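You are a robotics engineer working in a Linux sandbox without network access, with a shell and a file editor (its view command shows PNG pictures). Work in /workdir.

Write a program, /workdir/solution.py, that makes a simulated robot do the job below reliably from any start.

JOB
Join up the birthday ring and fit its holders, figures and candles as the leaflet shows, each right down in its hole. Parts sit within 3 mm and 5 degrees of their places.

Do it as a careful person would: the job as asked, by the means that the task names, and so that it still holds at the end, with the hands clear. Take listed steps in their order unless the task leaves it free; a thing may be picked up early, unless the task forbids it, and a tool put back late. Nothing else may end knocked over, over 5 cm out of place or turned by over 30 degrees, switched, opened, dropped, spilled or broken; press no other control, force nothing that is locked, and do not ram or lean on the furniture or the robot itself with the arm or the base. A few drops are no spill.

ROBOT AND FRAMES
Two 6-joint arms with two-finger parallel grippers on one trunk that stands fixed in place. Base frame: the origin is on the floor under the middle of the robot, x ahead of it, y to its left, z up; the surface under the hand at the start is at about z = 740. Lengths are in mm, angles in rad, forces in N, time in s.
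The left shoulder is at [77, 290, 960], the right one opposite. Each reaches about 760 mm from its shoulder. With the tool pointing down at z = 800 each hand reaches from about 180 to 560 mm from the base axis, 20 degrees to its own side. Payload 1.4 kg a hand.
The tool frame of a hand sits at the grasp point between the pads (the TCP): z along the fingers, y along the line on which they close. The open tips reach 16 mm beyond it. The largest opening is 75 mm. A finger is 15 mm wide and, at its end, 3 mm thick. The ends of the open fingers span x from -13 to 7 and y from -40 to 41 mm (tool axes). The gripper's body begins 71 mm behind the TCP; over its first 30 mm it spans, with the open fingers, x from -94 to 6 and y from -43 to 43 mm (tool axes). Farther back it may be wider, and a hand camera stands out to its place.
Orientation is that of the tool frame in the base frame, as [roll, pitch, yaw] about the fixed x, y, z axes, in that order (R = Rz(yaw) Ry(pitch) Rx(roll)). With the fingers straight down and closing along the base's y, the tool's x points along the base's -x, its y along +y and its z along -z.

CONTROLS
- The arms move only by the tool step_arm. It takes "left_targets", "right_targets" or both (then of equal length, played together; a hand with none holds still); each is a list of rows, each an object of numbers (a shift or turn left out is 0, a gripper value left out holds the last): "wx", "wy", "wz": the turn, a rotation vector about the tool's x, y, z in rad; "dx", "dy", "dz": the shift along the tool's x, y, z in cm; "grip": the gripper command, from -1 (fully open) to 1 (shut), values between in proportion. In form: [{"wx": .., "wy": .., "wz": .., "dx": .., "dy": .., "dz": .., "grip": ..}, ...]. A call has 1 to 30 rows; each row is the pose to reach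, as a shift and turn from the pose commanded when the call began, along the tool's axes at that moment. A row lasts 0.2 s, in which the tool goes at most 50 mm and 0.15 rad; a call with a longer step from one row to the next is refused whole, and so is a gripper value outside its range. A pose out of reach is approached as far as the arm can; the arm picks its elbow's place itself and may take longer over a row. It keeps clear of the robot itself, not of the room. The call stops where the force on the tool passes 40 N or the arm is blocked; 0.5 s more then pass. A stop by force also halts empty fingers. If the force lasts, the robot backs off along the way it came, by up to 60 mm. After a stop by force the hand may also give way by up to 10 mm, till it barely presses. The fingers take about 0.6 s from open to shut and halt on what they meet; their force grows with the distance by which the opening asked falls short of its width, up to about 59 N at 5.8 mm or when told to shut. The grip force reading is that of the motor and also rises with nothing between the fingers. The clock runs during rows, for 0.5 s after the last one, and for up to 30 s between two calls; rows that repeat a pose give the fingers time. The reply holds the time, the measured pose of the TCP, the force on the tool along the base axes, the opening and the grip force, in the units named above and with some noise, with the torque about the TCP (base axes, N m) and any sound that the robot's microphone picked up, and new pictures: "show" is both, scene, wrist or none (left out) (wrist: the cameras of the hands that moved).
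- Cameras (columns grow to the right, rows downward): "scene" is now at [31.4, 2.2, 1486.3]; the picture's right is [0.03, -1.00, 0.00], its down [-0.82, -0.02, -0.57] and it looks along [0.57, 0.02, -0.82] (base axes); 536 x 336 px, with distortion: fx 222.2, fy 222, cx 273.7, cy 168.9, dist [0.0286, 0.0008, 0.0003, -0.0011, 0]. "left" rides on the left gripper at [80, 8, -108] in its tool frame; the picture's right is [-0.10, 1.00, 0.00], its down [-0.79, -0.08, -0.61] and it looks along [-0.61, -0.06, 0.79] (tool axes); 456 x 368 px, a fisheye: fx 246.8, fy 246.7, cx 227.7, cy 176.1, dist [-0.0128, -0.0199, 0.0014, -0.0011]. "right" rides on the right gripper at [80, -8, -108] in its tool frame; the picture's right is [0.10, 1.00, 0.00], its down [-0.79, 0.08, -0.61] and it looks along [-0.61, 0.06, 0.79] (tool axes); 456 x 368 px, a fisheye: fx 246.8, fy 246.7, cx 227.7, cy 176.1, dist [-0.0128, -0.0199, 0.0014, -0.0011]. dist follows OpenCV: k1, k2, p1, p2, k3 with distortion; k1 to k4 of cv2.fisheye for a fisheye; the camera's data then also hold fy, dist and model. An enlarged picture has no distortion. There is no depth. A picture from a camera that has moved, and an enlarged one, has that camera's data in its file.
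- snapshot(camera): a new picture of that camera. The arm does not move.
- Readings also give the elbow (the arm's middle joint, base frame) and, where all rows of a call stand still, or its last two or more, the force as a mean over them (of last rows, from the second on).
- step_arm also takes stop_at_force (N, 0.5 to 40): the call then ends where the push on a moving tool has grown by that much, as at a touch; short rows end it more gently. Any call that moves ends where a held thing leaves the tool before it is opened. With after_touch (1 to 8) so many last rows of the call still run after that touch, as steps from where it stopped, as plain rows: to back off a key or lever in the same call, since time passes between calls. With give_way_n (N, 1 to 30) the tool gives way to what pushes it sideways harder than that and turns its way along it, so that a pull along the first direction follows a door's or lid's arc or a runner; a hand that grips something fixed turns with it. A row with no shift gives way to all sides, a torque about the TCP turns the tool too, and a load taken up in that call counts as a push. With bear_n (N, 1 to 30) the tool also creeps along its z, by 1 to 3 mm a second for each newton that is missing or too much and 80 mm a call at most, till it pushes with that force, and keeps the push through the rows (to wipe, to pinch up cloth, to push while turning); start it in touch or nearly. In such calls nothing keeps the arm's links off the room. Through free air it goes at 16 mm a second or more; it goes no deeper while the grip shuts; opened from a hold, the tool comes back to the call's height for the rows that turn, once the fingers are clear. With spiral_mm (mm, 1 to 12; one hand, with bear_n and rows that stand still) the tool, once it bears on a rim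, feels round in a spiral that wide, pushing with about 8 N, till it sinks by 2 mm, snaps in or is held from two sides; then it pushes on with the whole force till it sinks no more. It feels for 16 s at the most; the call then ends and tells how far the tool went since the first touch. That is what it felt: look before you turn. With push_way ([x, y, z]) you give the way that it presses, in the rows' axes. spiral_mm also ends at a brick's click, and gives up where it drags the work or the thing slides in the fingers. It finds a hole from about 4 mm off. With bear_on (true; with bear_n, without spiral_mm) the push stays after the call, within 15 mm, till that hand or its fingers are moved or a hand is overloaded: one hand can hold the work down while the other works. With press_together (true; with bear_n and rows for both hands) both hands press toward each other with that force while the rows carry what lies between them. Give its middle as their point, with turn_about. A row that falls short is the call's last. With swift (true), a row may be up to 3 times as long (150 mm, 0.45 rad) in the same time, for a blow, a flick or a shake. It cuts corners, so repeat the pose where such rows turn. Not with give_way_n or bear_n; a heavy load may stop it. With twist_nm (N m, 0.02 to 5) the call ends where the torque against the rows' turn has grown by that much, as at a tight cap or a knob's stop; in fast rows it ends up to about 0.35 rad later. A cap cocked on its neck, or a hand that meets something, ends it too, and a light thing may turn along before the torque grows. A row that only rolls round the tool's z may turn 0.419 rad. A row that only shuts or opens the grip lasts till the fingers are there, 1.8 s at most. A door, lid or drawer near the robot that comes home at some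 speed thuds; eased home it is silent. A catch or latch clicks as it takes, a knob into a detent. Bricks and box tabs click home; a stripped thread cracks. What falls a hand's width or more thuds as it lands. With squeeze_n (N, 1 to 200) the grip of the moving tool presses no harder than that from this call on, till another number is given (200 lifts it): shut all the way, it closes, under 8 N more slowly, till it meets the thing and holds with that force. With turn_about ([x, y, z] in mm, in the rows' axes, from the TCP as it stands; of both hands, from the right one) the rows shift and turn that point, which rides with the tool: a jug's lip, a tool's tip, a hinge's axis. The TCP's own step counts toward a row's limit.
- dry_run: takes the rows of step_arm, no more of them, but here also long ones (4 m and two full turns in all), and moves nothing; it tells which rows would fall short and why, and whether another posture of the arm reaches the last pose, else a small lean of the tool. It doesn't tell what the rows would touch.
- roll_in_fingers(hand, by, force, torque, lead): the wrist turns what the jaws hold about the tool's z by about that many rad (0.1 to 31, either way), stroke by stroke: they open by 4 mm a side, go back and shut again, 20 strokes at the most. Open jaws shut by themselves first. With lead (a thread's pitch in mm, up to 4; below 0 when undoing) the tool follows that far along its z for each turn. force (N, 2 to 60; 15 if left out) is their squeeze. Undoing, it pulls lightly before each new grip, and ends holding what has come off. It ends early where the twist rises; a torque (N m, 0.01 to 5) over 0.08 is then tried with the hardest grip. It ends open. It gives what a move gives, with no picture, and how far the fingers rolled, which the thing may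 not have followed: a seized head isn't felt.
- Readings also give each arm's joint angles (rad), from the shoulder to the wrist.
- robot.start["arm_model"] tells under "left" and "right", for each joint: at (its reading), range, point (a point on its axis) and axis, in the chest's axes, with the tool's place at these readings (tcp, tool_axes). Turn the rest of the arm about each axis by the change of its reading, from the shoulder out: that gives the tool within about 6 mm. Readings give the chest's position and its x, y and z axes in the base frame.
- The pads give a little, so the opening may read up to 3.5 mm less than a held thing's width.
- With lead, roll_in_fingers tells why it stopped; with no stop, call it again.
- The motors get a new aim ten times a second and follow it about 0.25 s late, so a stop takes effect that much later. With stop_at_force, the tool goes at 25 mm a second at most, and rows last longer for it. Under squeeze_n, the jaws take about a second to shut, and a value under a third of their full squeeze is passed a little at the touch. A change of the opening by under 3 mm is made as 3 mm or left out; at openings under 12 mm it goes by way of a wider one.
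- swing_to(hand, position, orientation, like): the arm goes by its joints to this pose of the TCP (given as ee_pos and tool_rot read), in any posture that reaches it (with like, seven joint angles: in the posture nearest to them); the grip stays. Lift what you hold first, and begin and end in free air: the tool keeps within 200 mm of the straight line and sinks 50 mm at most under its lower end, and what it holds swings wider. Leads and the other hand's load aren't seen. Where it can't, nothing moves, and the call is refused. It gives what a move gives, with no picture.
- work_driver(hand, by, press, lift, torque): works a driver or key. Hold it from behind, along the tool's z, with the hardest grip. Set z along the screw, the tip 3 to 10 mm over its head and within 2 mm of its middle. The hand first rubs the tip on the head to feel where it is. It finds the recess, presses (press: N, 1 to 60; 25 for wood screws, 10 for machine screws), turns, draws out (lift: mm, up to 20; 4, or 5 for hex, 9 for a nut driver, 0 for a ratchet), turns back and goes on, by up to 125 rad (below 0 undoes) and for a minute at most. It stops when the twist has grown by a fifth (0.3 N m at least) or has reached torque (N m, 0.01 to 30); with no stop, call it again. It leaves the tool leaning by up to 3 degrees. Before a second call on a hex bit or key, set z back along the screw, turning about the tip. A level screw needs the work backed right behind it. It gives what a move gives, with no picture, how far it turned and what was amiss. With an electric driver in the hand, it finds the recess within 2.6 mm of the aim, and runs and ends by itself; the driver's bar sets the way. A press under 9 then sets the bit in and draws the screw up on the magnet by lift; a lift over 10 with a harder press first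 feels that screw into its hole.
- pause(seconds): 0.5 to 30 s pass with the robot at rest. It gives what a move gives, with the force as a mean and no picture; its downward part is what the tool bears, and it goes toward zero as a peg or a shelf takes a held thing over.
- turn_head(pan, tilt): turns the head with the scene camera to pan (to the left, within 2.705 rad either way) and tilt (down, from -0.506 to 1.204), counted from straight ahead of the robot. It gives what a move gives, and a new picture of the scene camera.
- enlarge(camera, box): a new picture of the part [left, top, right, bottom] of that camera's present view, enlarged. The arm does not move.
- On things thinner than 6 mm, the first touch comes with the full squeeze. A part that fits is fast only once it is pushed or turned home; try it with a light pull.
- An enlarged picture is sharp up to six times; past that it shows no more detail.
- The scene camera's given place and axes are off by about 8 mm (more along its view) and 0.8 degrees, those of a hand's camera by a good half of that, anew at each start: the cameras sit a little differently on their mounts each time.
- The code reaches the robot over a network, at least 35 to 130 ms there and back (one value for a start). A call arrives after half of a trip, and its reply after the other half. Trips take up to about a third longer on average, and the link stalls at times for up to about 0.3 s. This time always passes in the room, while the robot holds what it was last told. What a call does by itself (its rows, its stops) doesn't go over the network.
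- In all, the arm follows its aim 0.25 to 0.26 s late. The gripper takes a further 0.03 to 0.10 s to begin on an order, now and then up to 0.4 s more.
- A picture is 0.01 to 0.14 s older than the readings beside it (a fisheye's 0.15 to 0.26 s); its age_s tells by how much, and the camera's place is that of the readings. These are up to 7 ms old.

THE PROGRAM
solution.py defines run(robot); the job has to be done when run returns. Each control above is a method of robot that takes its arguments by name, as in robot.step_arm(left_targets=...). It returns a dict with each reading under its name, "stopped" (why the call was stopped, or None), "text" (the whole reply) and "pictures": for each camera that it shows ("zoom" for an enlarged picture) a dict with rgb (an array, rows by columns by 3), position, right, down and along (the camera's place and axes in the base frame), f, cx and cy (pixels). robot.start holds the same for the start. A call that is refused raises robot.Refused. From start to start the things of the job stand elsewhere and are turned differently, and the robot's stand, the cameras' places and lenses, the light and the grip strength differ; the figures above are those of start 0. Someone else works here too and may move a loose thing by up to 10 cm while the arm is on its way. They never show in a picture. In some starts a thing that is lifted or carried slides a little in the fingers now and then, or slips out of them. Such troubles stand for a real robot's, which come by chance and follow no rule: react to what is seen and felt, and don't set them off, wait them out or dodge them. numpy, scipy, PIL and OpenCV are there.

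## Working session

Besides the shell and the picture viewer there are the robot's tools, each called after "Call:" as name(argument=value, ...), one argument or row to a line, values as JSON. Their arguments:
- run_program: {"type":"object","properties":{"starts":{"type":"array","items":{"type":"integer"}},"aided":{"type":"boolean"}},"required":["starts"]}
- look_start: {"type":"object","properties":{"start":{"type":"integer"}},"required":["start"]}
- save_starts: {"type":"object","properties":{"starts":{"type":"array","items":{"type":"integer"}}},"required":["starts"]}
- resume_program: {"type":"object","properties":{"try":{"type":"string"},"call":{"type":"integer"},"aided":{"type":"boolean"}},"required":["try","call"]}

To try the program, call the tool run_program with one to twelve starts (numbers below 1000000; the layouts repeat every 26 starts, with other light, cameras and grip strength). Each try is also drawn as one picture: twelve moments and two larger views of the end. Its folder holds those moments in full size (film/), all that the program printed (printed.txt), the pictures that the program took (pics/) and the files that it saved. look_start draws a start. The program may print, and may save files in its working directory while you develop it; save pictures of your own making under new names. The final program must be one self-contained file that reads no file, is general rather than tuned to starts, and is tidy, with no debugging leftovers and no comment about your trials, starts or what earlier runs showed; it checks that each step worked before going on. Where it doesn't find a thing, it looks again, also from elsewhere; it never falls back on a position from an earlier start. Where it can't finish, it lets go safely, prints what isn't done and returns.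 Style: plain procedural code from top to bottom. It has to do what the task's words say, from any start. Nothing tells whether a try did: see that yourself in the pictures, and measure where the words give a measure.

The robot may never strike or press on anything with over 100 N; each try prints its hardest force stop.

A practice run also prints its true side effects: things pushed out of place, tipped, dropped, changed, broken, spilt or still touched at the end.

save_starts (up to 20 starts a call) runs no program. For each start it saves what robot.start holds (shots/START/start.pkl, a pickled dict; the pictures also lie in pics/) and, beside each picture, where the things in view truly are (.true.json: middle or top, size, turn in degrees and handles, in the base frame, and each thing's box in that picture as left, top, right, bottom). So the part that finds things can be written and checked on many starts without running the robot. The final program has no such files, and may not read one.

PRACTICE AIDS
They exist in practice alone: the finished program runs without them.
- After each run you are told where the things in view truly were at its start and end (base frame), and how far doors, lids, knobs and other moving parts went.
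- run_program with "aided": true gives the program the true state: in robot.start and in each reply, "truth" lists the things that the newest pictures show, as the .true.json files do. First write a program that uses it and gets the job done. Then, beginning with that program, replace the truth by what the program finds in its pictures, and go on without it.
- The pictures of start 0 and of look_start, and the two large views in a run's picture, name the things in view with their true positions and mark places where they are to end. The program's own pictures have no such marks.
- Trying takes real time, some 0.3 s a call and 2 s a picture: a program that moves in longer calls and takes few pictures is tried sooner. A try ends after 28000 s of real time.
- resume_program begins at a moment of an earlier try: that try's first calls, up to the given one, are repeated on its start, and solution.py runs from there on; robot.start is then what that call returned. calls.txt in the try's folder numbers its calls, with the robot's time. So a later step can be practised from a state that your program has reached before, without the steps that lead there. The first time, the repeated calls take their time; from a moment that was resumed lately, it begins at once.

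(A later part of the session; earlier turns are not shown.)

```bash
cd /workdir && cat src/p4*.py
```

```text
# ---------------------------------------------------------------- planning
# A hold is a dict: "grip" (the tool's pose in the part's frame), "width" (what the fingers close on),
# "opening" (before and after) and "cost". Lower costs are better; what can't be done costs inf.

# For each turned part: height of the grip, how far the fingertips go past it, width there, cost.
GRIP_PLACES = {"holder": [(22.5, 5.2, 18.4, 0), (5, 4, 15.2, 6)],
               "toadstool": [(39.5, 9, 39, 0)],
               "fir": [(36.4, 6.5, 29.4, 0), (52, 6.5, 21.4, 1.5)],
               "pear": [(24.7, 8, 37.4, 0)],
               "candle": [(58, 14, 12, 0), (40, 12, 12, 1.5)]}
# How much wider the fingers open, and at what cost. Over a holder they stay inside its flange's rim.
GRIP_ROOMS = {"holder": [(9, 0)]}
CAMERA_PLACE = (80, 0, -108)


def make_holds(kind):
    if kind in PIECES:
        places = [(turn("z", angle) @ shift(RING_RADIUS, 0, 12) @ turn("z", way), 7, 47, (angle / 30) ** 2)
                  for angle in range(-45, 46, 15) for way in (-90, 90)]
        tilts = range(-30, 46, 5)
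    else:
        places = [(shift(0, 0, height), *rest) for height, *rest in GRIP_PLACES[kind]]
        tilts = [*range(-65, 66, 5), *range(-180, -70, 15), *range(75, 180, 15)]
    holds = []
    for place, depth, width, cost in places:
        for tilt in tilts:
            slant = np.radians(np.clip(np.degrees(np.arcsin(np.sin(np.radians(tilt)))), -45, 45))
            pad = 3.5 * np.sin(slant), 0, 15.7 - (depth - 5 * abs(np.sin(slant))) / np.cos(slant)
            grip = place @ pointing(0, tilt) @ inverse(shift(*pad))
            if distance(kind, np.eye(4), apply(grip, finger_skin(width))).min() > -1:
                holds += [{"grip": grip, "width": width, "opening": min(width + room, 75), "cost": cost + tight}
                          for room, tight in GRIP_ROOMS.get(kind, [(24, 0), (14, 1.5)])
                          if distance(kind, np.eye(4), apply(grip, np.vstack([finger_skin(width + room), BODY_SKIN]))).min() > 1.5]
    return holds


HOLDS = {kind: make_holds(kind) for kind in (*PIECES, *PROFILES)}


def spun(pose, side):
    """A turned part's pose, spun about its axis so that its y is nearest to side."""
    x = unit(np.cross(side, pose[:3, 2]))
    return frame(np.c_[x, np.cross(pose[:3, 2], x), pose[:3, 2]], pose[:3, 3])


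def stances(kind, pose):
    """The poses that mean the same for this part and let the fingers close level."""
    if kind in PIECES:
        return pose[None]
    if 15 < lean(pose) < 165:
        return np.array([spun(pose, np.cross((0, 0, way), pose[:3, 2])) for way in (-1, 1)])
    return np.array([spun(pose, turn("z", heading)[:3, 1]) for heading in range(0, 360, 12)])


def strain(hand, tools):
    """The cost of tool poses for the joints and the camera's angle of view, and for being like one that failed."""
    fit = state[hand]["fit"]
    cost = 0
    for height, weight in ((45, 0.3), (0, 1.0)):
        angles = joint_angles(hand, shift(*-fit[10:]) @ raised(tools, height)) - bending(hand, (0, 35, 100, 25, 0, 0), fit)
        room = np.minimum(angles - JOINT_LIMITS[0], JOINT_LIMITS[1] - angles).min(-1)
        room = np.minimum(room, (angles[..., 2] - 29) / 2)
        cost = cost + weight * np.where(room > 2.5, (np.maximum(18 - room, 0) / 9) ** 2, np.inf)
    tilt = np.degrees(np.arctan2(-tools[..., 2, 0], -tools[..., 2, 2]))
    cost = cost + ((tilt - 8) / 28) ** 2 + (angles[..., 4] / 50) ** 2 + (angles[..., 5] / 110) ** 2
    for failed in state["failed tools"]:
        cost = cost + 3 * (np.abs((tools - failed) / (0.25, 0.25, 0.25, 50)).max((-1, -2)) < 1)
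    return np.where(np.abs(tilt) < 70, cost, np.inf)


def room_gap(points):
    """Distance of points from the table, the board, the leaflet and the bench on the right."""
    local = on_board(points)[0]
    depth, length = state["board size"] / 2
    low, high = state["leaflet"]
    leaflet = np.maximum(0.87 * (depth + 20 - local[:, 0]) + 0.5 * local[:, 2],
                         np.maximum(low - local[:, 1], local[:, 1] - high))
    bench = np.maximum(local[:, 1] + length + 205, local[:, 2] - 230)
    return np.min([ground_gap(points), leaflet, bench], axis=0)


def clearance(tool, opening, things):
    """The gripper's distance from all else; its body counts as 5 mm larger than it is."""
    fingers = finger_skin(opening)
    points = apply(tool, np.vstack([fingers, BODY_SKIN]))
    extra = np.clip(-np.r_[fingers[:, 2], BODY_SKIN[:, 2]] / 12, 0, 5)
    gap = (room_gap(points) - extra).min()
    return gap if gap < 0 else min(gap, (thing_gap(points, things) - extra).min())


def crowding(kind, pose, tool, opening, others):
    """The cost of what stands near the gripper, or between its camera and the part."""
    gap = clearance(tool, opening, others)
    if gap > 1.5:
        gap = min(gap, clearance(raised(tool, 20), opening, others))
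    if gap <= 1.5:
        return np.inf
    spots = apply(pose, SHAPES[kind]["skin"][::len(SHAPES[kind]["skin"]) // 12])
    seen = unhidden(spots + (0, 0, 12), apply(raised(tool, 15), CAMERA_PLACE), others).mean()
    return (max(8 - gap, 0) / 3.5) ** 2 + 8 * (1 - seen) ** 2


def best_tool(hand, kind, poses, hold, others, limit=np.inf):
    """The cheapest way to have the part in that hold at one of the poses. Gives cost, tool pose, part pose."""
    tools = poses @ hold["grip"]
    costs = strain(hand, tools)
    best = limit, None, None
    for i in np.argsort(costs):
        if costs[i] >= best[0] - 0.2:
            break
        cost = costs[i] + crowding(kind, poses[i], tools[i], hold["opening"], others)
        if cost < best[0]:
            best = cost, tools[i], poses[i]
    return best if best[1] is not None else (np.inf, None, None)


def others_than(*things):
    return [other for other in state["things"] if not any(other is thing for thing in things)]


def plan_move(thing, goals, others, limit=np.inf):
    """The cheapest hand and hold that take a thing to one of the goals, or None."""
    kind, holds = thing["kind"], HOLDS[thing["kind"]]
    grips = np.array([hold["grip"] for hold in holds])
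    starts, ends = stances(kind, thing["pose"]), np.vstack([stances(kind, goal) for goal in goals])
    options = []
    for hand in SIDES:
        pick, put = (strain(hand, poses[:, None] @ grips).min(0) for poses in (starts, ends))
        extra = 0.5 * (hand != state["busy hand"])
        options += [(pick[i] + put[i] + hold["cost"] + extra, put[i], hold["cost"] + extra, hand, hold)
                    for i, hold in enumerate(holds)]
    plan = None
    for hope, least_put, extra, hand, hold in sorted(options, key=lambda option: option[0]):
        if hope >= limit - 0.3:
            break
        pick, tool, _ = best_tool(hand, kind, starts, hold, others, limit - extra - least_put)
        if tool is not None:
            put, _, goal = best_tool(hand, kind, ends, hold, others, limit - extra - pick)
            if goal is not None:
                limit = pick + put + extra
                plan = {"cost": limit, "thing": thing, "hand": hand, "hold": hold, "tool": tool, "goal": goal}
    return plan


def ring_room(pose):
    """Points that cover the ring whose blue piece has that pose."""
    return apply(pose, np.vstack([np.c_[arc((0, 0), radius, 0, 355, 72), np.full(72, 8)] for radius in (66, 90, 113)]))


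def ring_fits(pose, things, margin):
    points = ring_room(pose)
    return on_board(points)[1].max() < 8 - margin and thing_gap(points, things).min() > 3 + margin


def blue_goals(blue):
    """Poses for the blue piece that leave room for the ring, nearest to the board's free middle first."""
    small = [thing for thing in others_than(blue) if thing["kind"] not in PIECES]
    racks = [thing for thing in small if thing["kind"] in RACKS]
    yaw = bearing(state["board"][:3, 0])
    grid = sorted(((x, y) for x in range(-30, 31, 15) for y in range(-100, 201, 15)), key=lambda at: np.hypot(at[0] + 15, at[1]))
    for things in (small, racks):
        poses = [shift(*apply(state["board"], (x, y, 0))) @ turn("z", yaw + angle) for x, y in grid for angle in (0, -30, 30)]
        poses = [pose for pose in poses if ring_fits(pose, things, 20) and not in_the_way("blue", pose, others_than(blue))]
        if poses:
            return poses[:9]
    return []


def in_the_way(kind, goal, things):
    """Those of the things that are loose and lie where a part is to go."""
    return [thing for thing in things if thing["kind"] not in RACKS and thing is not state["held"]
            and distance(kind, goal, skin_of(thing)).min() < 6 and not is_done(thing)]


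def resting_places(thing, tilts):
    """Free places on the board outside the ring; for each a list of poses in which the thing can lie there."""
    kind, others = thing["kind"], others_than(thing)
    depth, length = state["board size"] / 2
    points = apply(state["board"], [(x, y, 8) for x in np.arange(30 - depth, depth - 29, 20)
                                    for y in np.arange(30 - length, length - 29, 20)])
    ring = np.vstack([ring_room(blue["pose"]) for blue in of_kind("blue", others)] + [np.zeros((1, 3))])
    ring_gap = np.linalg.norm(points[:, None] - ring, axis=2).min(1)
    free = np.min([thing_gap(points, others), ring_gap, 10 - on_board(points)[1]], axis=0)
    wish = (380, 440) if kind in PIECES else (340, 20)
    costs = np.linalg.norm(points[:, :2] - wish, axis=1) / 100 + np.maximum(45 - free, 0) / 6
    places, taken = [], []
    for point in points[np.argsort(costs)]:
        if len(places) < 6 and all(np.linalg.norm(point - other) > 45 for other in taken):
            poses = [resting_pose(kind, (*point[:2], BOARD_Z), tilt, yaw) for tilt in tilts
                     for yaw in ([0] if kind in PROFILES and tilt % 180 == 0 else range(0, 360, 30))]
            poses = [pose for pose in poses if on_board(middle(kind, pose))[1] < -SHAPES[kind]["reach"] / 2
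                     and thing_gap(apply(pose, SHAPES[kind]["skin"]), others).min() > 15
                     and distance(kind, pose, ring).min() > 15]
            if poses:
                taken.append(point)
                places.append(poses)
    return places


def plan_detour(thing, goals):
    """A move to a resting place from which the thing reaches a goal, or at least lies more upright."""
    kind, others = thing["kind"], others_than(thing)
    tilts = RESTING_TILTS.get(kind, [0])
    for tilt in tilts:
        plans = []
        for poses in resting_places(thing, [tilt]):
            for pose in poses:
                first = plan_move(thing, [pose], others)
                second = first and (plan_move({"kind": kind, "pose": pose}, goals, others) if goals else {"cost": 0})
                if second or (first and tilt < lean(thing["pose"]) - 20):
                    plans.append(dict(first, cost=first["cost"] + (second["cost"] if second else 50), rest=True))
            if any(plan["cost"] < 12 for plan in plans):
                break
        if plans:
            return min(plans, key=lambda plan: plan["cost"])
    return None


def chord_error(orange, blue):
    """How much too long the gap is that the pink piece has to span."""
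    knob, socket = (apply(turn("z", end), (RING_RADIUS, 10.45, 0)) for end in (60, -60))
    return np.linalg.norm(apply(orange, knob) - apply(blue, socket)) - np.linalg.norm(knob - socket)


def is_done(thing):
    """Whether a part is where the leaflet wants it."""
    kind, pose = thing["kind"], thing["pose"]
    if thing is state["held"] or kind in RACKS or thing.get("amiss"):
        return False
    if kind == "blue":
        racks = [rack for rack in state["things"] if rack["kind"] in RACKS]
        return lies_flat(kind, pose) and (any(map(is_seated, of_kind("orange"))) or ring_fits(pose, racks, 0))
    if kind not in PIECES:
        return is_seated(thing)
    if not is_seated(thing) or not is_done(of_kind("blue")[0]):
        return False
    blue = of_kind("blue")[0]["pose"]
    joint = joint_errors(pose, seats(kind)[0], (-60,) if kind == "orange" else (60,))
    closed = kind == "pink" or abs(chord_error(pose, blue)) < 1.8 or any(is_done(pink) for pink in of_kind("pink"))
    return np.linalg.norm(joint) < 5 and closed


def open_seats(kind):
    """The empty seats for a kind, those that are hardest to reach first."""
    filled = [thing["pose"] for thing in of_kind(kind) if is_done(thing)]
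    empty = [seat for seat in seats(kind) if not any(sits_at(kind, pose, seat) for pose in filled)]
    return sorted(empty, key=lambda seat: -np.linalg.norm(seat[:2, 3] - (60, -150)))


def missing_steps():
    """The kinds that are not all in place, in the leaflet's order."""
    return [kind for kind in (*PIECES, "holder", *FIGURE_OF.values(), "candle")
            if sum(is_done(thing) for thing in of_kind(kind)) < COUNTS[kind]]


def plan_step(kind):
    """The next move that brings a part of this kind to its place, or None."""
    loose = [thing for thing in of_kind(kind) if not is_done(thing)]
    if not loose:
        return None
    targets = [blue_goals(loose[0])] if kind == "blue" else [[seat] for seat in open_seats(kind)]
    for goals in filter(None, targets):
        obstacles = in_the_way(kind, goals[0], state["things"])
        strangers = [other for other in obstacles if other["kind"] != kind]
        if strangers:
            return plan_detour(strangers[0], [])
        plan, choice = None, obstacles or loose
        for thing in choice:
            plan = plan_move(thing, goals, others_than(thing), plan["cost"] if plan else np.inf) or plan
        if plan is None or plan["cost"] > 20:
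            detours = [plan_detour(thing, goals) for thing in choice]
            plan = min(filter(None, [plan, *detours]), key=lambda plan: plan["cost"], default=None)
        if plan:
            return plan
    return None
```

```bash
cd /workdir && cat src/p5*.py
```

```text
# ---------------------------------------------------------------- moving
# A step that goes wrong raises RuntimeError; the main loop then takes stock and goes on from there.

PARKING = {"left": (88, -3, 93, 80, 0, 0), "right": (-42, -3, 93, 80, 0, 0)}
# A tremble of about the joints' dead band, in degrees, lets them settle free of their friction.
TREMBLE = np.array([0.2, 0.5, -0.4, 0.4, 0.3, 0.3])


def call(name, **arguments):
    reply = getattr(state["robot"], name)(**arguments)
    if "left_ee_pos" in reply:
        state["reply"] = reply
    return reply


def commanded(hand):
    """The joint readings that the present command aims at."""
    return joint_angles(hand, state[hand]["command"]) + state[hand]["lag"]


def play(hand, path):
    """Takes the arm through a list of joint angles, one row each."""
    arm = state[hand]
    for first in range(0, len(path), 30):
        poses = [joint_frames(hand, angles)[-1] for angles in path[first:first + 30]]
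        steps = [between(np.eye(4), inverse(arm["command"]) @ pose) * (1, 1, 1, 0.1, 0.1, 0.1) for pose in poses]
        rows = [dict(zip(("wx", "wy", "wz", "dx", "dy", "dz"), step.tolist())) for step in steps]
        stopped = call("step_arm", **{hand + "_targets": rows})["stopped"]
        arm["command"] = read_tool(hand) if stopped else poses[-1]
        if stopped:
            raise RuntimeError(f"the {hand} arm was stopped: {stopped}")


def gap_between(hand, a, b):
    """The turn (degrees) and the shift of the tool between two sets of joint angles."""
    step = between(joint_frames(hand, a)[-1], joint_frames(hand, b)[-1])
    return np.degrees(np.linalg.norm(step[:3])), np.linalg.norm(step[3:])


def settle(hand, path, gain):
    """Plays a path, trembles at its end, and learns by gain how far the arm rests from its command."""
    arm = state[hand]
    sizes = np.r_[np.full(len(path) - 1, 1.6), np.linspace(1.7, 0.4, 10), 0]
    rows = np.vstack([path, [path[-1]] * 10]) - arm["lag"]
    play(hand, rows + np.outer(sizes * (-1) ** np.arange(len(rows)), TREMBLE))
    arm["lag"] = arm["lag"] + gain * (joint_angles(hand, read_tool(hand)) - path[-1])


def ease(hand, tool, pace=6.0, gain=0.3):
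    """A short, exact move, at pace mm a row. The gain is 0 where it may end in touch."""
    start, end = commanded(hand), angles_for(hand, tool)
    angle, length = gap_between(hand, start, end)
    settle(hand, np.linspace(start, end, int(max(length / pace, angle / 2)) + 2)[1:], gain)


def smooth_leg(hand, marks):
    """Rows along a line of joint angles that start and end gently."""
    gaps = np.array([gap_between(hand, a, b) for a, b in zip(marks, marks[1:])])
    times = np.r_[0, np.cumsum((gaps / (5.2, 36)).max(1) + 1e-6)]
    count = int(times[-1] + 2.5)
    speeds = np.minimum(1, np.minimum(np.arange(count) + 0.5, count - np.arange(count) - 0.5) / 1.5)
    moments = np.cumsum(speeds) / speeds.sum() * times[-1]
    return list(np.array([np.interp(moments, times, joint) for joint in np.transpose(marks)]).T)


def free_passage(hand, angles):
    """Whether the gripper and what it holds are well clear of all else at these angles."""
    tool, held = tool_at(hand, angles), state["held"] if hand == state["busy hand"] else None
    others = others_than(held)
    if held is not None:
        skin = apply(tool @ held["in hand"], SHAPES[held["kind"]]["skin"])
        if min(room_gap(skin).min(), thing_gap(skin, others).min()) < 14:
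            return False
    return clearance(tool, opening_of(hand), others) > 14


def column(hand, tool, top):
    """Joint angles from a tool pose straight up to the height top."""
    rise = max(top - tool[2, 3], 0)
    return [angles_for(hand, raised(tool, height)) for height in np.linspace(0, rise, int(rise / 20) + 2)]


def travel(hand, tool):
    """Up, across as low as is safe, and down to a tool pose in free air."""
    arm = state[hand]
    arm["drift"] = np.eye(4)
    start = tool_at(hand, commanded(hand))
    for top in np.arange(min(start[2, 3], tool[2, 3]), 1060, 15):
        up, down = column(hand, start, top), column(hand, tool, top)[::-1]
        angle, length = gap_between(hand, up[-1], down[0])
        across = np.linspace(up[-1], down[0], int(max(length / 14, angle / 5, np.ptp([up[-1], down[0]], axis=0).max() / 6)) + 2)
        if all(free_passage(hand, angles) for angles in across[np.argsort(np.arange(len(across)) % 4)]):
            break
    path = [row for leg in (up, across, down) if np.ptp(leg, axis=0).max() > 0.05 for row in smooth_leg(hand, leg)]
    play(hand, [angles - arm["lag"] for angles in path])
    settle(hand, [down[-1]], 0.8 if state["held"] is not None else 0.5)


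def park(hand):
    """Lifts the hand and takes it out of the head camera's view and of the other arm's way."""
    arm, pose = state[hand], joint_frames(hand, PARKING[hand])[-1]
    arm["drift"] = np.eye(4)
    if np.linalg.norm(read_tool(hand)[:3, 3] - pose[:3, 3]) < 30:
        return
    start = tool_at(hand, commanded(hand))
    if start[2, 3] < 940:
        play(hand, smooth_leg(hand, column(hand, start, 990)))
    marks = np.linspace(commanded(hand), PARKING[hand], 20)
    play(hand, smooth_leg(hand, marks))
    call("swing_to", hand=hand, position=pose[:3, 3].tolist(),
         orientation=Rotation.from_matrix(pose[:3, :3]).as_euler("xyz").tolist())
    arm["command"], arm["lag"] = pose, np.zeros(6)


def open_to(hand, opening):
    if abs(opening_of(hand) - opening) > 3:
        call("step_arm", **{hand + "_targets": [{"grip": float(np.clip(1 - opening / 37.5, -1, 1))}]})


# ---------------------------------------------------------------- looking

HEAD_AIM = {"pan": 0.3, "tilt": 1.0}
WORK_AREA = (150, -420), (720, 820)
# The outer edge of a finger on the camera's side, as (y from the pad, z).
FINGER_EDGE = np.array([(0, 15.7), (2.2, 15.7), (3.2, 14.5), (7.6, -11), (20.4, -42)])


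def as_view(picture):
    axes = Rotation.from_matrix(np.transpose([picture["right"], picture["down"], picture["along"]]))
    return {"image": cv2.GaussianBlur(np.asarray(picture["rgb"], np.float32), (0, 0), 0.7), "f": picture["f"],
            "centre": np.array([picture["cx"], picture["cy"]]), "pose": frame(axes.as_matrix(), picture["position"])}


def enlarged(camera, low, high):
    return as_view(call("enlarge", camera=camera, box=np.r_[low, high].astype(int).tolist())["pictures"]["zoom"])


def head_view():
    """A sharp picture of the work area, joined from enlarged ones."""
    whole = as_view(call("turn_head", **HEAD_AIM)["pictures"]["scene"])
    (near, right), (far, left) = WORK_AREA
    pixels = project(whole, [(x, y, BOARD_Z) for x in np.linspace(near, far, 20) for y in np.linspace(right, left, 40)])
    size = np.array(whole["image"].shape[1::-1])
    pixels = np.clip(pixels, 1, size - 2)
    tile = np.array([116, 73])
    views = [enlarged("scene", pixels.min(0), pixels.max(0))]
    for top in np.arange(pixels[:, 1].min(), pixels[:, 1].max() - 20, tile[1] - 6):
        band = pixels[(pixels[:, 1] > top + 8) & (pixels[:, 1] < top + tile[1] - 8), 0]
        count = int(np.ceil((np.ptp(band) - 20) / (tile[0] - 6)))
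        for centre in (band.min() + band.max()) / 2 + (np.arange(count) - (count - 1) / 2) * (tile[0] - 6):
            low = np.clip((centre - tile[0] / 2, top), 0, size - tile)
            views.append(enlarged("scene", low, low + tile))
    return mosaic(views)


def survey():
    """Parks the arms and maps all things anew with the head camera."""
    for hand in sorted(SIDES, key=lambda hand: hand != state["busy hand"]):
        park(hand)
    view = head_view()
    expected = state["things"]
    if opening_of(state["busy hand"]) < 5:
        expected, state["held"] = others_than(state["held"]), None
    if state["held"] is not None:
        state["held"]["pose"] = true_tool(state["busy hand"]) @ state["held"]["in hand"]
    if "head" not in state:
        if not find_board(view):
            raise RuntimeError("the board is not in sight")
        best = [(kind, *result) for kind in PIECES for result in search(view, kind, [0], [])[:1]]
        expected = [sighted(view, kind, pose) for kind, score, pose in best if score > 0.75]
        state["head"] = head_correction(view, expected)
        find_board(dict(view, pose=state["head"] @ view["pose"]))
        for piece in expected:
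            piece["pose"] = shifted_to_level(state["head"] @ view["pose"], state["head"] @ piece["pose"])
    view["pose"] = state["head"] @ view["pose"]
    state["things"] = take_stock(view, expected)


def shifted_to_level(camera, pose):
    eye, point = camera[:3, 3], apply(pose, (74, 0, 0))
    return shift(*(eye - point) * (BOARD_Z - point[2]) / (eye[2] - point[2])) @ pose


def hand_view(hand, points=None):
    """A picture of the hand's camera, enlarged to the points, or else a wide one."""
    arm = state[hand]
    lens = arm["lens"]
    low, high = lens["centre"] - 150, lens["centre"] + 150
    if points is not None:
        local = apply(inverse(true_tool(hand) @ arm["mount"]), points)
        radius = np.hypot(local[:, 0], local[:, 1]) + 1e-6
        offsets = lens["f"] * local[:, :2] * (np.arctan2(radius, local[:, 2]) / radius)[:, None]
        offsets = offsets[np.linalg.norm(offsets, axis=1) < 205]
        if len(offsets):
            centre = lens["centre"] + (offsets.min(0) + offsets.max(0)) / 2
            half = np.maximum(np.ptp(offsets, axis=0) / 2 + 8, 38)
            low, high = centre - half, centre + half
    view = enlarged(hand, np.maximum(low, 0), np.minimum(high, lens["image"].shape[1::-1]))
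    view["angles"] = joint_angles(hand, view["pose"] @ inverse(arm["given mount"]))
    aim_view(hand, view)
    return view


def aim_view(hand, view):
    tool = tool_at(hand, view["angles"])
    view["pose"], view["gripper"] = tool @ state[hand]["mount"], (tool, opening_of(hand))


def fit_mount(hand, view):
    """Finds from the open fingers in a view where the camera truly sits on the gripper."""
    arm = state[hand]
    line, way = along_loop(FINGER_EDGE, 0.7)
    count = int(np.linalg.norm(np.diff(FINGER_EDGE, axis=0), axis=1).sum() / 0.7)
    line, way = line[:count] + (opening_of(hand) / 2, 0), way[:count]
    to_camera = inverse(arm["given mount"])
    points = apply(to_camera, np.vstack([np.c_[np.full(count, 6.5), line * (side, 1)] for side in (-1, 1)]))
    ways = np.vstack([np.c_[np.zeros(count), way * (side, 1)] for side in (-1, 1)]) @ to_camera[:3, :3].T
    plain = dict(view, pose=np.eye(4))
    fits = []
    for _, offset in best_shifts(plain, *edge_pixels(plain, np.eye(4), points, ways), view["f"] / 10, 4):
        start = shift(*offset * points[:, 2].mean() / view["f"], 0)
        fits.append(fit_edges(plain, start, points, ways, np.eye(4), spread(0.5, 0.5, 5, 5), (10, 8, 6, 4, 3, 2, 2)))
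    pose, _, found = max(fits, key=lambda fit: fit[2])
    if found > arm["mount found"]:
        arm["mount"], arm["mount found"] = arm["given mount"] @ inverse(pose), found
        aim_view(hand, view)


def locate(hand, view, thing, reach=8.0):
    """Measures a thing in a hand's view, and shares the surprise between its pose and the arm's errors.

    The thing stays on the level on which it rests, and the parts that are already joined move as one.
    """
    arm, kind, pose = state[hand], thing["kind"], thing["pose"]
    fitted = fitted_tool(hand, view["angles"], arm["fit"])
    slopes = np.transpose([between(pose, fitted_tool(hand, view["angles"], arm["fit"] + step) @ inverse(fitted) @ pose)
                           for step in 0.01 * np.eye(len(USUAL_FIT))]) / 0.01
    arm_error = slopes @ arm["fit error"] @ slopes.T + JOINT_PLAY
    error = arm_error + thing["error"]
    reach += min(2.5 * np.sqrt(np.diag(error)[3:].max()), 65)
    seen, information, match = measure(view, kind, pose, 4 * error, others_than(thing), reach)
    if match < GOOD_MATCH + 0.15 * (reach > 30):
        return False
    miss = between(seen, pose)
    weight = information @ np.linalg.inv(np.eye(6) + error @ information)
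    trust = min(1.0, (15 / max(miss @ weight @ miss, 1e-9)) ** 2)
    found = nudge(seen, trust * arm_error @ weight @ miss)
    if lies_flat(kind, pose):
        found = laid_flat(kind, found)
    elif is_done(thing):
        found = shift(*(found - pose)[:2, 3], 0) @ pose
    else:
        found = raised(found, LEVELS[np.abs(LEVELS - lowest(kind, pose)).argmin()] - lowest(kind, found))
    change = found @ inverse(pose)
    for joined in [other for other in state["things"] if is_done(other)] if is_done(thing) else [thing]:
        joined["pose"] = change @ joined["pose"]
    tool = thing["pose"] @ inverse(seen) @ view["gripper"][0]
    if np.allclose(arm["drift"], np.eye(4)):
        gain = trust * arm["fit error"] @ slopes.T @ weight
        arm["fit"] = arm["fit"] + gain @ miss
        arm["fit error"] = arm["fit error"] - gain @ slopes @ arm["fit error"]
    arm["drift"] = tool @ inverse(fitted_tool(hand, view["angles"], arm["fit"]))
    aim_view(hand, view)
    return True


def relocate(view, thing, error, reach):
    """Measures a thing in a view whose pose is taken as true."""
    pose, _, found = measure(view, thing["kind"], thing["pose"], error, others_than(thing), reach)
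    if found >= GOOD_MATCH:
        thing["pose"] = pose
    return found >= GOOD_MATCH


def lookout(hand, point, swerve=0.0, tilts=range(-20, 41, 10)):
    """A tool pose high above the things, from which the camera sees the point; None if there is none."""
    heading = bearing(point - shoulder(hand)) + swerve
    tools = np.array([shift(*point) @ pointing(heading, tilt) @ shift(90, 0, -110) for tilt in tilts])
    tools[:, 2, 3] = np.maximum(tools[:, 2, 3], 900)
    costs = strain(hand, tools)
    return tools[costs.argmin()] if np.isfinite(costs.min()) else None


def calibrate(hand):
    """Learns the arm's errors from a few wide views of things that the head camera has placed."""
    arm = state[hand]
    arm.update({"fit": USUAL_FIT, "fit error": np.diag(FIT_SPREAD ** 2)})
    open_to(hand, 75)
    sightings = 0
    unique = [thing for kind in (*FIGURE_OF.values(), *PIECES) for thing in of_kind(kind)]
    figures = [thing for thing in unique if thing["kind"] in PROFILES] or unique
    centre = np.median([middle(thing["kind"], thing["pose"]) for thing in figures], axis=0)
    spots = [(centre, 0), (apply(state["board"], (0, 0, 20)), 25 * SIDES[hand]), (centre - (110, 0, 20), -25 * SIDES[hand])]
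    for tool in (lookout(hand, point, swerve) for point, swerve in spots[::(-1) ** len(state["failed tools"])]):
        if tool is not None:
            travel(hand, tool)
            view = hand_view(hand)
            fit_mount(hand, view)
            for thing in unique + of_kind("holder") + of_kind("candle")[::2]:
                known = sightings >= 2 or COUNTS[thing["kind"]] == 1
                if known and in_picture(view, project(view, middle(thing["kind"], thing["pose"])), 25):
                    arm["drift"] = np.eye(4)
                    aim_view(hand, view)
                    sightings += locate(hand, view, thing, 4)
    if sightings < 5 or arm["mount found"] < GOOD_MATCH:
        raise RuntimeError(f"the {hand} hand's camera could not be calibrated")
    arm["ready"] = True
```

```bash
cd /workdir && cat src/p6*.py; cat dev/trace.py
```

```text
# ---------------------------------------------------------------- picking and placing

# Where a part is aimed, beside its hole, after each time that it has come down on the rim.
RETRY_SHIFTS = [(0, 0), (0, 0), (-0.9, 0), (0.9, 0), (0, 0.9), (0, -0.9), (-1.6, 0), (1.6, 0)]
# The program gives up after so many rounds without one more part in place.
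PATIENCE = 10


def take_turn(hand):
    """Gives the table to one arm."""
    if hand != state["busy hand"]:
        park(state["busy hand"])
        state["busy hand"] = hand
    if not state[hand]["ready"]:
        calibrate(hand)


def surround(things, margin):
    """Points that span the things, and a margin around them."""
    skin = np.vstack([skin_of(thing)[::3] for thing in things])
    return np.vstack([skin + margin * way for way in (*np.eye(3)[:2], *-np.eye(3)[:2])])


def tool_for(kind, pose, grip, near):
    """The tool pose that has a part at that pose in that grip, turned like the tool pose near."""
    return (spun(pose, (near @ inverse(grip))[:3, 1]) if kind in PROFILES else pose) @ grip


def headroom(thing, tool):
    """How far the tool has to rise till its fingertips are above the thing."""
    return max(skin_of(thing)[:, 2].max() - tool[2, 3] + 16, 10) + 12


def seek(hand, point, kind):
    """Looks from above for a part near the point that is not on the map. Tells whether one was found."""
    tool = lookout(hand, point)
    if tool is None:
        return False
    take_turn(hand)
    travel(hand, tool)
    open_to(hand, 75)
    for _, pose in search(hand_view(hand), kind, RESTING_TILTS.get(kind, [0]), state["things"]):
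        if is_new(kind, pose, state["things"]):
            state["things"].append({"kind": kind, "pose": pose, "error": spread(4, 4, 4, 2)})
            return True
    return False


def pick(plan):
    """Takes a part and lifts it. If it lies otherwise than was planned for, only the map is mended."""
    hand, thing, hold, tool = plan["hand"], plan["thing"], plan["hold"], plan["tool"]
    kind = thing["kind"]
    open_to(hand, hold["opening"])
    travel(hand, raised(tool, headroom(thing, tool)))
    for attempt in range(5):
        if not locate(hand, hand_view(hand, surround([thing], 8 if attempt else 16)), thing, 4 if attempt else 8):
            state["things"] = others_than(thing)
            state["failed tools"].append(tool)
            if not seek(hand, middle(kind, thing["pose"]), kind):
                raise RuntimeError(f"the {kind} is not where it was")
            return
        planned, tool = tool, tool_for(kind, thing["pose"], hold["grip"], tool)
        if np.linalg.norm(tool[:3, 3] - planned[:3, 3]) > 10 or clearance(tool, hold["opening"], others_than(thing)) < 0:
            state["failed tools"].append(planned)
            return
        if np.linalg.norm(true_tool(hand)[:3, 3] - tool[:3, 3]) < 0.9 + 0.25 * attempt:
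            break
        ease(hand, tool, 10)
    in_hand = inverse(true_tool(hand)) @ thing["pose"]
    call("step_arm", squeeze_n=40 if kind in PIECES else 18, **{hand + "_targets": [{"grip": 1}]})
    if not -4.5 < opening_of(hand) - hold["width"] < 3:
        open_to(hand, hold["opening"])
        raise RuntimeError(f"the fingers did not close well on the {kind}")
    thing.update({"in hand": spun(in_hand, (0, 1, 0)) if kind in PROFILES else in_hand, "hold": hold,
                  "taken at": tool})
    state["held"] = thing
    ease(hand, raised(tool, 24), 5, 0.7)
    check_grip(hand)


def check_grip(hand):
    if opening_of(hand) < 5:
        kind, state["held"] = state["held"]["kind"], None
        raise RuntimeError(f"the {kind} slipped out of the fingers")


def see_held(hand, view):
    """Measures how the held part sits in the fingers, if it shows there."""
    thing, tool = state["held"], view["gripper"][0]
    check_grip(hand)
    for error, reach in ((spread(4, 4, 3, 3), 6), (spread(15, 15, 8, 8), 18)):
        thing["pose"] = tool @ thing["in hand"]
        if relocate(view, thing, error, reach):
            thing["in hand"] = inverse(tool) @ thing["pose"]
            return True
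    return False


def hosts_of(kind, goal):
    """The things that take a part at its goal: ring pieces, and for a candle then its holder."""
    if kind in PIECES:
        return [piece for name in PIECES[:PIECES.index(kind)] for piece in of_kind(name)]
    groups = [[piece for name in PIECES for piece in of_kind(name)]] + [of_kind("holder")] * (kind == "candle")
    return [min(group, key=lambda host: np.linalg.norm(middle(host["kind"], host["pose"]) - goal[:3, 3])) for group in groups]


def exact_goal(kind, goal):
    """The seat nearest to goal; for the last piece, the pose that suits both of its joints."""
    seat = min(seats(kind), key=lambda seat: np.linalg.norm(seat[:3, 3] - goal[:3, 3]), default=None)
    if seat is None or np.linalg.norm(seat[:3, 3] - goal[:3, 3]) > 25:
        raise RuntimeError(f"the place for the {kind} has moved")
    if kind == "pink":
        socket, knob = (apply(turn("z", end), (RING_RADIUS, 10.45, 0)) for end in (-60, 60))
        ends = np.array([apply(of_kind("orange")[0]["pose"], knob), apply(seat, knob)])
        seat = seat @ turn("z", bearing(seat[:3, :3].T @ (ends[1] - ends[0])) - bearing(knob - socket))
        seat = shift(*ends.mean(0) - apply(seat, (socket + knob) / 2)) @ seat
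    return seat


def look_at_work(hand, thing, goal, hosts):
    """Measures the things that take a part, and gives a view of the part itself."""
    around = apply(goal, np.c_[arc((0, 0), 48, 0, 330, 12), np.full(12, 5)]) if hosts else goal[None, :3, 3]
    view = hand_view(hand, np.vstack([surround([thing], 6), around]) if thing["kind"] in PROFILES else skin_of(thing))
    for host in hosts:
        close = view if thing["kind"] in PROFILES else hand_view(hand, skin_of(host))
        if host is hosts[0]:
            found = locate(hand, close, host, 5)
        else:
            found = relocate(close, host, spread(0.3, 1, 1.5, 0.4) if host["kind"] in PIECES else spread(1, 1, 1.2, 0.3), 4)
        if not found:
            raise RuntimeError(f"the {host['kind']} is not where it was")
    aim_view(hand, view)
    return view


def offset_from(kind, pose, goal):
    """How far a part's pegs or joints lie beside their goal, and above it."""
    if kind in PIECES:
        errors = joint_errors(pose, goal) @ goal[:3, :3]
        return np.linalg.norm(errors[:, :2], axis=1).max(), errors[:, 2].max()
    error = apply(inverse(goal), pose[:3, 3])
    return np.hypot(error[0], error[1]), error[2]


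def held_tool(hand, goal):
    """The tool pose that brings the held part to goal."""
    thing = state["held"]
    tool = tool_for(thing["kind"], goal, inverse(thing["in hand"]), true_tool(hand))
    reached = tool_at(hand, angles_for(hand, tool))
    if np.linalg.norm(between(tool, reached) * (60, 60, 60, 1, 1, 1)) > 1.5 or clearance(tool, opening_of(hand), others_than(thing)) < -3:
        raise RuntimeError(f"the {thing['kind']} can't be brought there as it is held")
    return tool


def insert(hand, goal):
    """Steers the held part over its seat by sight and lowers it, till it is right down."""
    thing = state["held"]
    kind = thing["kind"]
    hosts, depth = hosts_of(kind, goal), PEG_LENGTH.get(kind, RING_HEIGHT)
    aim, blocks, hovers, presses = None, 0, 0, 0
    aside = np.eye(4)
    while blocks < len(RETRY_SHIFTS) and hovers < 8 and presses < 5:
        thing["pose"] = true_tool(hand) @ thing["in hand"]
        if not see_held(hand, look_at_work(hand, thing, goal, hosts)):
            raise RuntimeError(f"the {kind} does not show in the fingers")
        goal = exact_goal(kind, goal)
        beside, above = offset_from(kind, thing["pose"], aside @ goal)
        if above < depth - 2.5:
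            down = above < 1 or (above < 2.5 and aim is not None and aim < 0)
            if down and (kind != "orange" or abs(chord_error(thing["pose"], hosts[0]["pose"])) < 0.4 + 0.15 * presses):
                return goal
            aim, presses, aside = -1.5 - 1.5 * presses * (not down), presses + 1, np.eye(4)
        elif aim is not None and aim < depth:
            aim, blocks, hovers = depth + 3, blocks + 1, 0
            aside = shift(*RETRY_SHIFTS[blocks % len(RETRY_SHIFTS)], 0)
        elif aim is not None and beside < 0.5 + 0.2 * hovers:
            aim = depth - 6
        else:
            aim, hovers = depth + 3, hovers + 1
        ease(hand, held_tool(hand, aside @ goal @ shift(0, 0, aim)), *((3, 0) if aim < depth else (6, 0.3)))
    raise RuntimeError(f"the {kind} did not go into its place")


def set_down(hand, goal):
    """Lowers the held part until the board bears it."""
    thing = state["held"]
    thing["pose"] = true_tool(hand) @ thing["in hand"]
    see_held(hand, hand_view(hand, surround([thing], 8)))
    ease(hand, held_tool(hand, raised(goal, 5)), 5)
    lower_to_touch(hand)


def lower_to_touch(hand):
    """Lowers the hand in small steps till it no longer follows."""
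    thing, tool = state["held"], true_tool(hand)
    for _ in range(12):
        skin = apply(tool @ thing["in hand"], SHAPES[thing["kind"]]["skin"])
        tool = raised(tool, -max(min(ground_gap(skin).min(), thing_gap(skin, others_than(thing)).min()) + 1, 3))
        ease(hand, tool, 5, 0)
        if true_tool(hand)[2, 3] > tool[2, 3] + 3:
            return


def let_go(hand):
    """Takes the load off, opens the fingers and lifts them clear."""
    thing = state["held"]
    tool = true_tool(hand)
    thing["pose"] = tool @ thing["in hand"]
    state[hand]["lag"] = np.zeros(6)
    play(hand, [angles_for(hand, tool)])
    open_to(hand, thing["hold"]["opening"])
    state["held"] = None
    ease(hand, raised(tool, headroom(thing, tool)), 8)


def place(plan):
    hand, thing, goal = plan["hand"], plan["thing"], plan["goal"]
    kind = thing["kind"]
    resting = kind == "blue" or plan.get("rest")
    tool = tool_for(kind, goal, inverse(thing["in hand"]), goal @ plan["hold"]["grip"])
    travel(hand, raised(tool, 16 + (0 if resting else PEG_LENGTH.get(kind, RING_HEIGHT))))
    if resting:
        set_down(hand, goal)
    else:
        goal = insert(hand, goal)
    let_go(hand)
    view = look_at_work(hand, thing, goal, [] if resting else hosts_of(kind, goal))
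    if not relocate(view, thing, spread(3, 3, 2, 2), 6):
        raise RuntimeError(f"the {kind} did not stay where it was put")
    amiss = not resting and offset_from(kind, thing["pose"], exact_goal(kind, goal))[1] > 2.8
    thing.update(sighted(view, kind, thing["pose"]), tries=0, amiss=amiss)
    state["failed tools"] = [] if is_done(thing) else state["failed tools"] + [true_tool(hand)] * (not resting)


def put_back(hand):
    """Lowers the held part where it was taken from."""
    travel(hand, raised(state["held"]["taken at"], 24))
    lower_to_touch(hand)
    let_go(hand)


def plan_held(due):
    """Where the part in the fingers goes next: to its seat if its kind is due, else to a resting place."""
    hand, thing = state["busy hand"], state["held"]
    kind, others = thing["kind"], others_than(thing)
    hold = dict(thing["hold"], grip=inverse(thing["in hand"]))
    targets = []
    if kind == due and thing.get("tries", 0) < 2:
        targets = [(goals, False) for goals in ([blue_goals(thing)] if kind == "blue" else [[seat] for seat in open_seats(kind)])
                   if goals and not in_the_way(kind, goals[0], state["things"])]
    targets += [(poses, True) for tilt in RESTING_TILTS.get(kind, [0]) for poses in resting_places(thing, [tilt])]
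    thing["tries"] = thing.get("tries", 0) + 1
    for goals, rest in targets:
        goal = best_tool(hand, kind, np.vstack([stances(kind, goal) for goal in goals]), hold, others)[2]
        if goal is not None:
            return {"thing": thing, "hand": hand, "hold": hold, "goal": goal, "rest": rest}
    return None


def look_around(kind):
    """Seeks a part with the hands' cameras, over the board and beside it. Tells whether one was found."""
    length = state["board size"][1] / 2
    points = apply(state["board"], [(x, y, 0) for y in np.linspace(-length - 80, length, 6) for x in (-90, 60)])
    return any(seek("left" if point[1] > -80 else "right", point, kind) for point in points)


def work():
    """Moves parts, in the leaflet's order, as long as there is one that can be moved."""
    failures = len(state["failed tools"])
    for _ in range(40):
        missing = missing_steps()
        if not missing or len(state["failed tools"]) > failures + 2:
            return
        plan = plan_step(missing[0]) if state["held"] is None else plan_held(missing[0])
        if plan is not None:
            take_turn(plan["hand"])
            if state["held"] is None:
                pick(plan)
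            if state["held"] is not None:
                place(plan)
        elif state["held"] is not None:
            put_back(state["busy hand"])
            return
        elif len(of_kind(missing[0])) == COUNTS[missing[0]]:
            raise RuntimeError(f"there is no way to move the {missing[0]}")
        elif not look_around(missing[0]):
            raise RuntimeError(f"a {missing[0]} can't be found")


def withdraw():
    """Leaves nothing in the fingers, and the hands clear."""
    hand = state["busy hand"]
    for _ in range(3):
        try:
            if state["held"] is not None:
                put_back(hand)
            park(hand)
            return
        except (RuntimeError, state["robot"].Refused) as trouble:
            print(f"While withdrawing: {trouble}")


def set_up(robot):
    state.clear()
    state.update({"robot": robot, "reply": robot.start, "things": [], "held": None, "busy hand": "left",
                  "failed tools": []})
    for hand in SIDES:
        lens = as_view(call("snapshot", camera=hand)["pictures"][hand])
        mount = inverse(read_tool(hand)) @ lens["pose"]
        state[hand] = {"fit": USUAL_FIT, "drift": np.eye(4), "lag": np.zeros(6), "command": read_tool(hand),
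                       "lens": lens, "given mount": mount, "mount": mount, "mount found": 0.0, "ready": False}


def run(robot):
    set_up(robot)
    most_done, vain_rounds = 0, 0
    while vain_rounds < PATIENCE:
        try:
            survey()
            if not missing_steps():
                break
            work()
        except (RuntimeError, robot.Refused) as trouble:
            print(f"Taking stock again: {trouble}")
            state["failed tools"].append(true_tool(state["busy hand"]))
        done = sum(is_done(thing) for thing in state["things"])
        most_done, vain_rounds = max(done, most_done), 0 if done > most_done else vain_rounds + 1
    withdraw()
    missing = missing_steps()
    print("Not done: " + ", ".join(missing) if missing else "The ring is complete.")


# ================= development trace (never part of the final program)
import pickle, time, traceback
np.set_printoptions(precision=2, suppress=True, linewidth=200)
T0 = time.time()
TR = {"n": 0, "log": [], "out": open("trace.txt", "w"), "truth": None}
def tprint(*a):
    print("%6.1f" % state["reply"]["t"], *a, *([f"[real {time.time() - T0:.0f} cpu {time.process_time():.0f}]"] if str(a[0])[:4] in ("PICK", "SURV", "PLAC") else []), file=TR["out"], flush=True)
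def _wrap(name, after=None, before=None):
    fn = globals()[name]
    def w(*a, **k):
        b = before(*a, **k) if before else None
        r = fn(*a, **k)
        if after: after(r, b, *a, **k)
        return r
    globals()[name] = w
def _called(r, b, name, **k):
    TR["n"] += 1
    if r.get("truth"): TR["truth"] = r["truth"]
    TR["log"].append((TR["n"], name, {q: v for q, v in k.items() if not q.endswith("targets")}, {q: v for q, v in r.items() if q not in ("pictures", "text")}))
    if r.get("stopped"): tprint("STOPPED", name, r["stopped"])
    if "ound" in r.get("text", ""): tprint("SOUND", [l for l in r["text"].split("\n") if "ound" in l])
_wrap("call", _called)
def _slim(t): return {k: (v.copy() if hasattr(v, "copy") else v) for k, v in t.items() if k in ("kind", "pose", "error", "in hand")}
def _save_view(tag, view):
    v = {k: x for k, x in view.items() if k not in ("maps", "hsv", "image")}
    v["jpg"] = cv2.imencode(".jpg", np.clip(view["image"], 0, 255).astype(np.uint8), [1, 96])[1]
    v.update(things=[_slim(t) for t in state["things"]], n=TR["n"], tag=tag, truth=TR["truth"], world={k: state.get(k) for k in ("board", "board size", "leaflet")})
    TR.setdefault("views", []).append(v); return v
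def _hv(r, b, hand, *a): r["rec"] = _save_view(hand, r); r["rec"]["fits"] = []; r["rec"]["arm"] = {k: np.copy(x) for k, x in state[hand].items() if k != "lens"}
_wrap("hand_view", _hv)
def _measured(r, b, view, kind, prior, cov, others=(), reach=10.0):
    if "rec" in view:
        view["rec"]["fits"].append(dict(kind=kind, prior=prior, cov=cov, reach=reach, pose=r[0], found=r[2], info=r[1], cam=view["pose"], gripper=view["gripper"], others=[_slim(t) for t in others]))
        d = between(prior, r[0]); sd = np.sqrt(np.diag(np.linalg.inv(r[1] + np.linalg.inv(cov))))
        tprint(f"   #{TR['n']} see {kind} f={view['f']:.0f} found {r[2]:.2f} d", np.r_[np.degrees(d[:3]), d[3:]].round(1), "sd", np.r_[np.degrees(sd[:3]), sd[3:]].round(1))
_wrap("measure", _measured)
_wrap("head_view", lambda r, b: TR.update(head=r))
def _surveyed(r, b):
    _save_view("head", TR["head"]); tprint("SURVEY", len(state["things"]), "missing", missing_steps(), " ".join("%s(%d,%d,%d/%d)" % (t["kind"][:3], *t["pose"][:3, 3].round(), lean(t["pose"])) for t in state["things"] if not is_done(t) and t["kind"] not in RACKS)); _dump()
_wrap("survey", _surveyed)
_wrap("seek", lambda r, b, hand, point, kind: tprint("SEEK", hand, kind, point.round(), r, (state["things"][-1]["pose"][:3, 3].round(), int(lean(state["things"][-1]["pose"]))) if r else ""))
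_wrap("fit_mount", lambda r, b, hand, view: tprint("mount", hand, "%.2f" % state[hand]["mount found"], (between(state[hand]["given mount"], state[hand]["mount"]) * (57.3, 57.3, 57.3, 1, 1, 1)).round(2)))
_wrap("calibrate", lambda r, b, hand: tprint("CAL", hand, state[hand]["fit"]))
def _tl(T): return int(np.degrees(np.arctan2(-T[2, 0], -T[2, 2])))
_wrap("pick", lambda r, b, p: tprint("  picked" if state["held"] is not None else "  NOT PICKED", opening_of(p["hand"])), lambda p: tprint(f"PICK #{TR['n']}", p["thing"]["kind"], p["hand"], p["thing"]["pose"][:3, 3].round(), "tilt", _tl(p["tool"]), "cost %.1f" % p["cost"], "rest" * bool(p.get("rest"))))
_wrap("place", lambda r, b, p: (tprint("  placed; done:", is_done(p["thing"]), "off", np.round(offset_from(p["thing"]["kind"], p["thing"]["pose"], min(seats(p["thing"]["kind"]) or [p["goal"]], key=lambda s: np.linalg.norm(s[:3, 3] - p["goal"][:3, 3]))), 2), "lean %.1f" % lean(p["thing"]["pose"])), _dump()), lambda p: tprint(f"PLACE #{TR['n']}", p["thing"]["kind"], p["goal"][:3, 3].round(), "tilt", _tl(p["goal"] @ p["hold"]["grip"])))
def _off(r, b, kind, pose, goal):
    if state["held"] is not None: tprint("  offset beside %.2f above %.2f" % r, joint_errors(pose, goal).ravel().round(1) if kind in PIECES else (pose[:3, 3] - goal[:3, 3]).round(1), "tilt %.1f" % lean(inverse(goal) @ pose), "chord %.2f" % chord_error((pose if kind == "orange" else of_kind("orange")[0]["pose"]), of_kind("blue")[0]["pose"]) if kind in PIECES[1:] else "")
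_wrap("offset_from", _off)
_wrap("ease", lambda r, b, hand, tool, *a: tprint("  ease", (tool[:3, 3] - b[:3, 3]).round(1), "err", (true_tool(hand)[:3, 3] - tool[:3, 3]).round(1), "F", state["reply"][hand + "_contact_force"]), lambda hand, *a: true_tool(hand))
_wrap("travel", lambda r, b, hand, tool: tprint("  travel to", tool[:3, 3].round(), "err", (true_tool(hand)[:3, 3] - tool[:3, 3]).round(1)))
def _dump(): pickle.dump((TR["log"], TR.get("views", []), {h: {k: x for k, x in state[h].items() if k != "lens"} for h in SIDES}), open("trace.pkl", "wb"))
_print = print
def print(*a, **k):
    _print(*a, **k)
    if "file" not in k: tprint("!!", *a)
_run = run
def run(robot):
    try: _run(robot)
    except BaseException: print(traceback.format_exc()[-900:])
    _dump(); _print("t", state["reply"]["t"], "calls", TR["n"])
```

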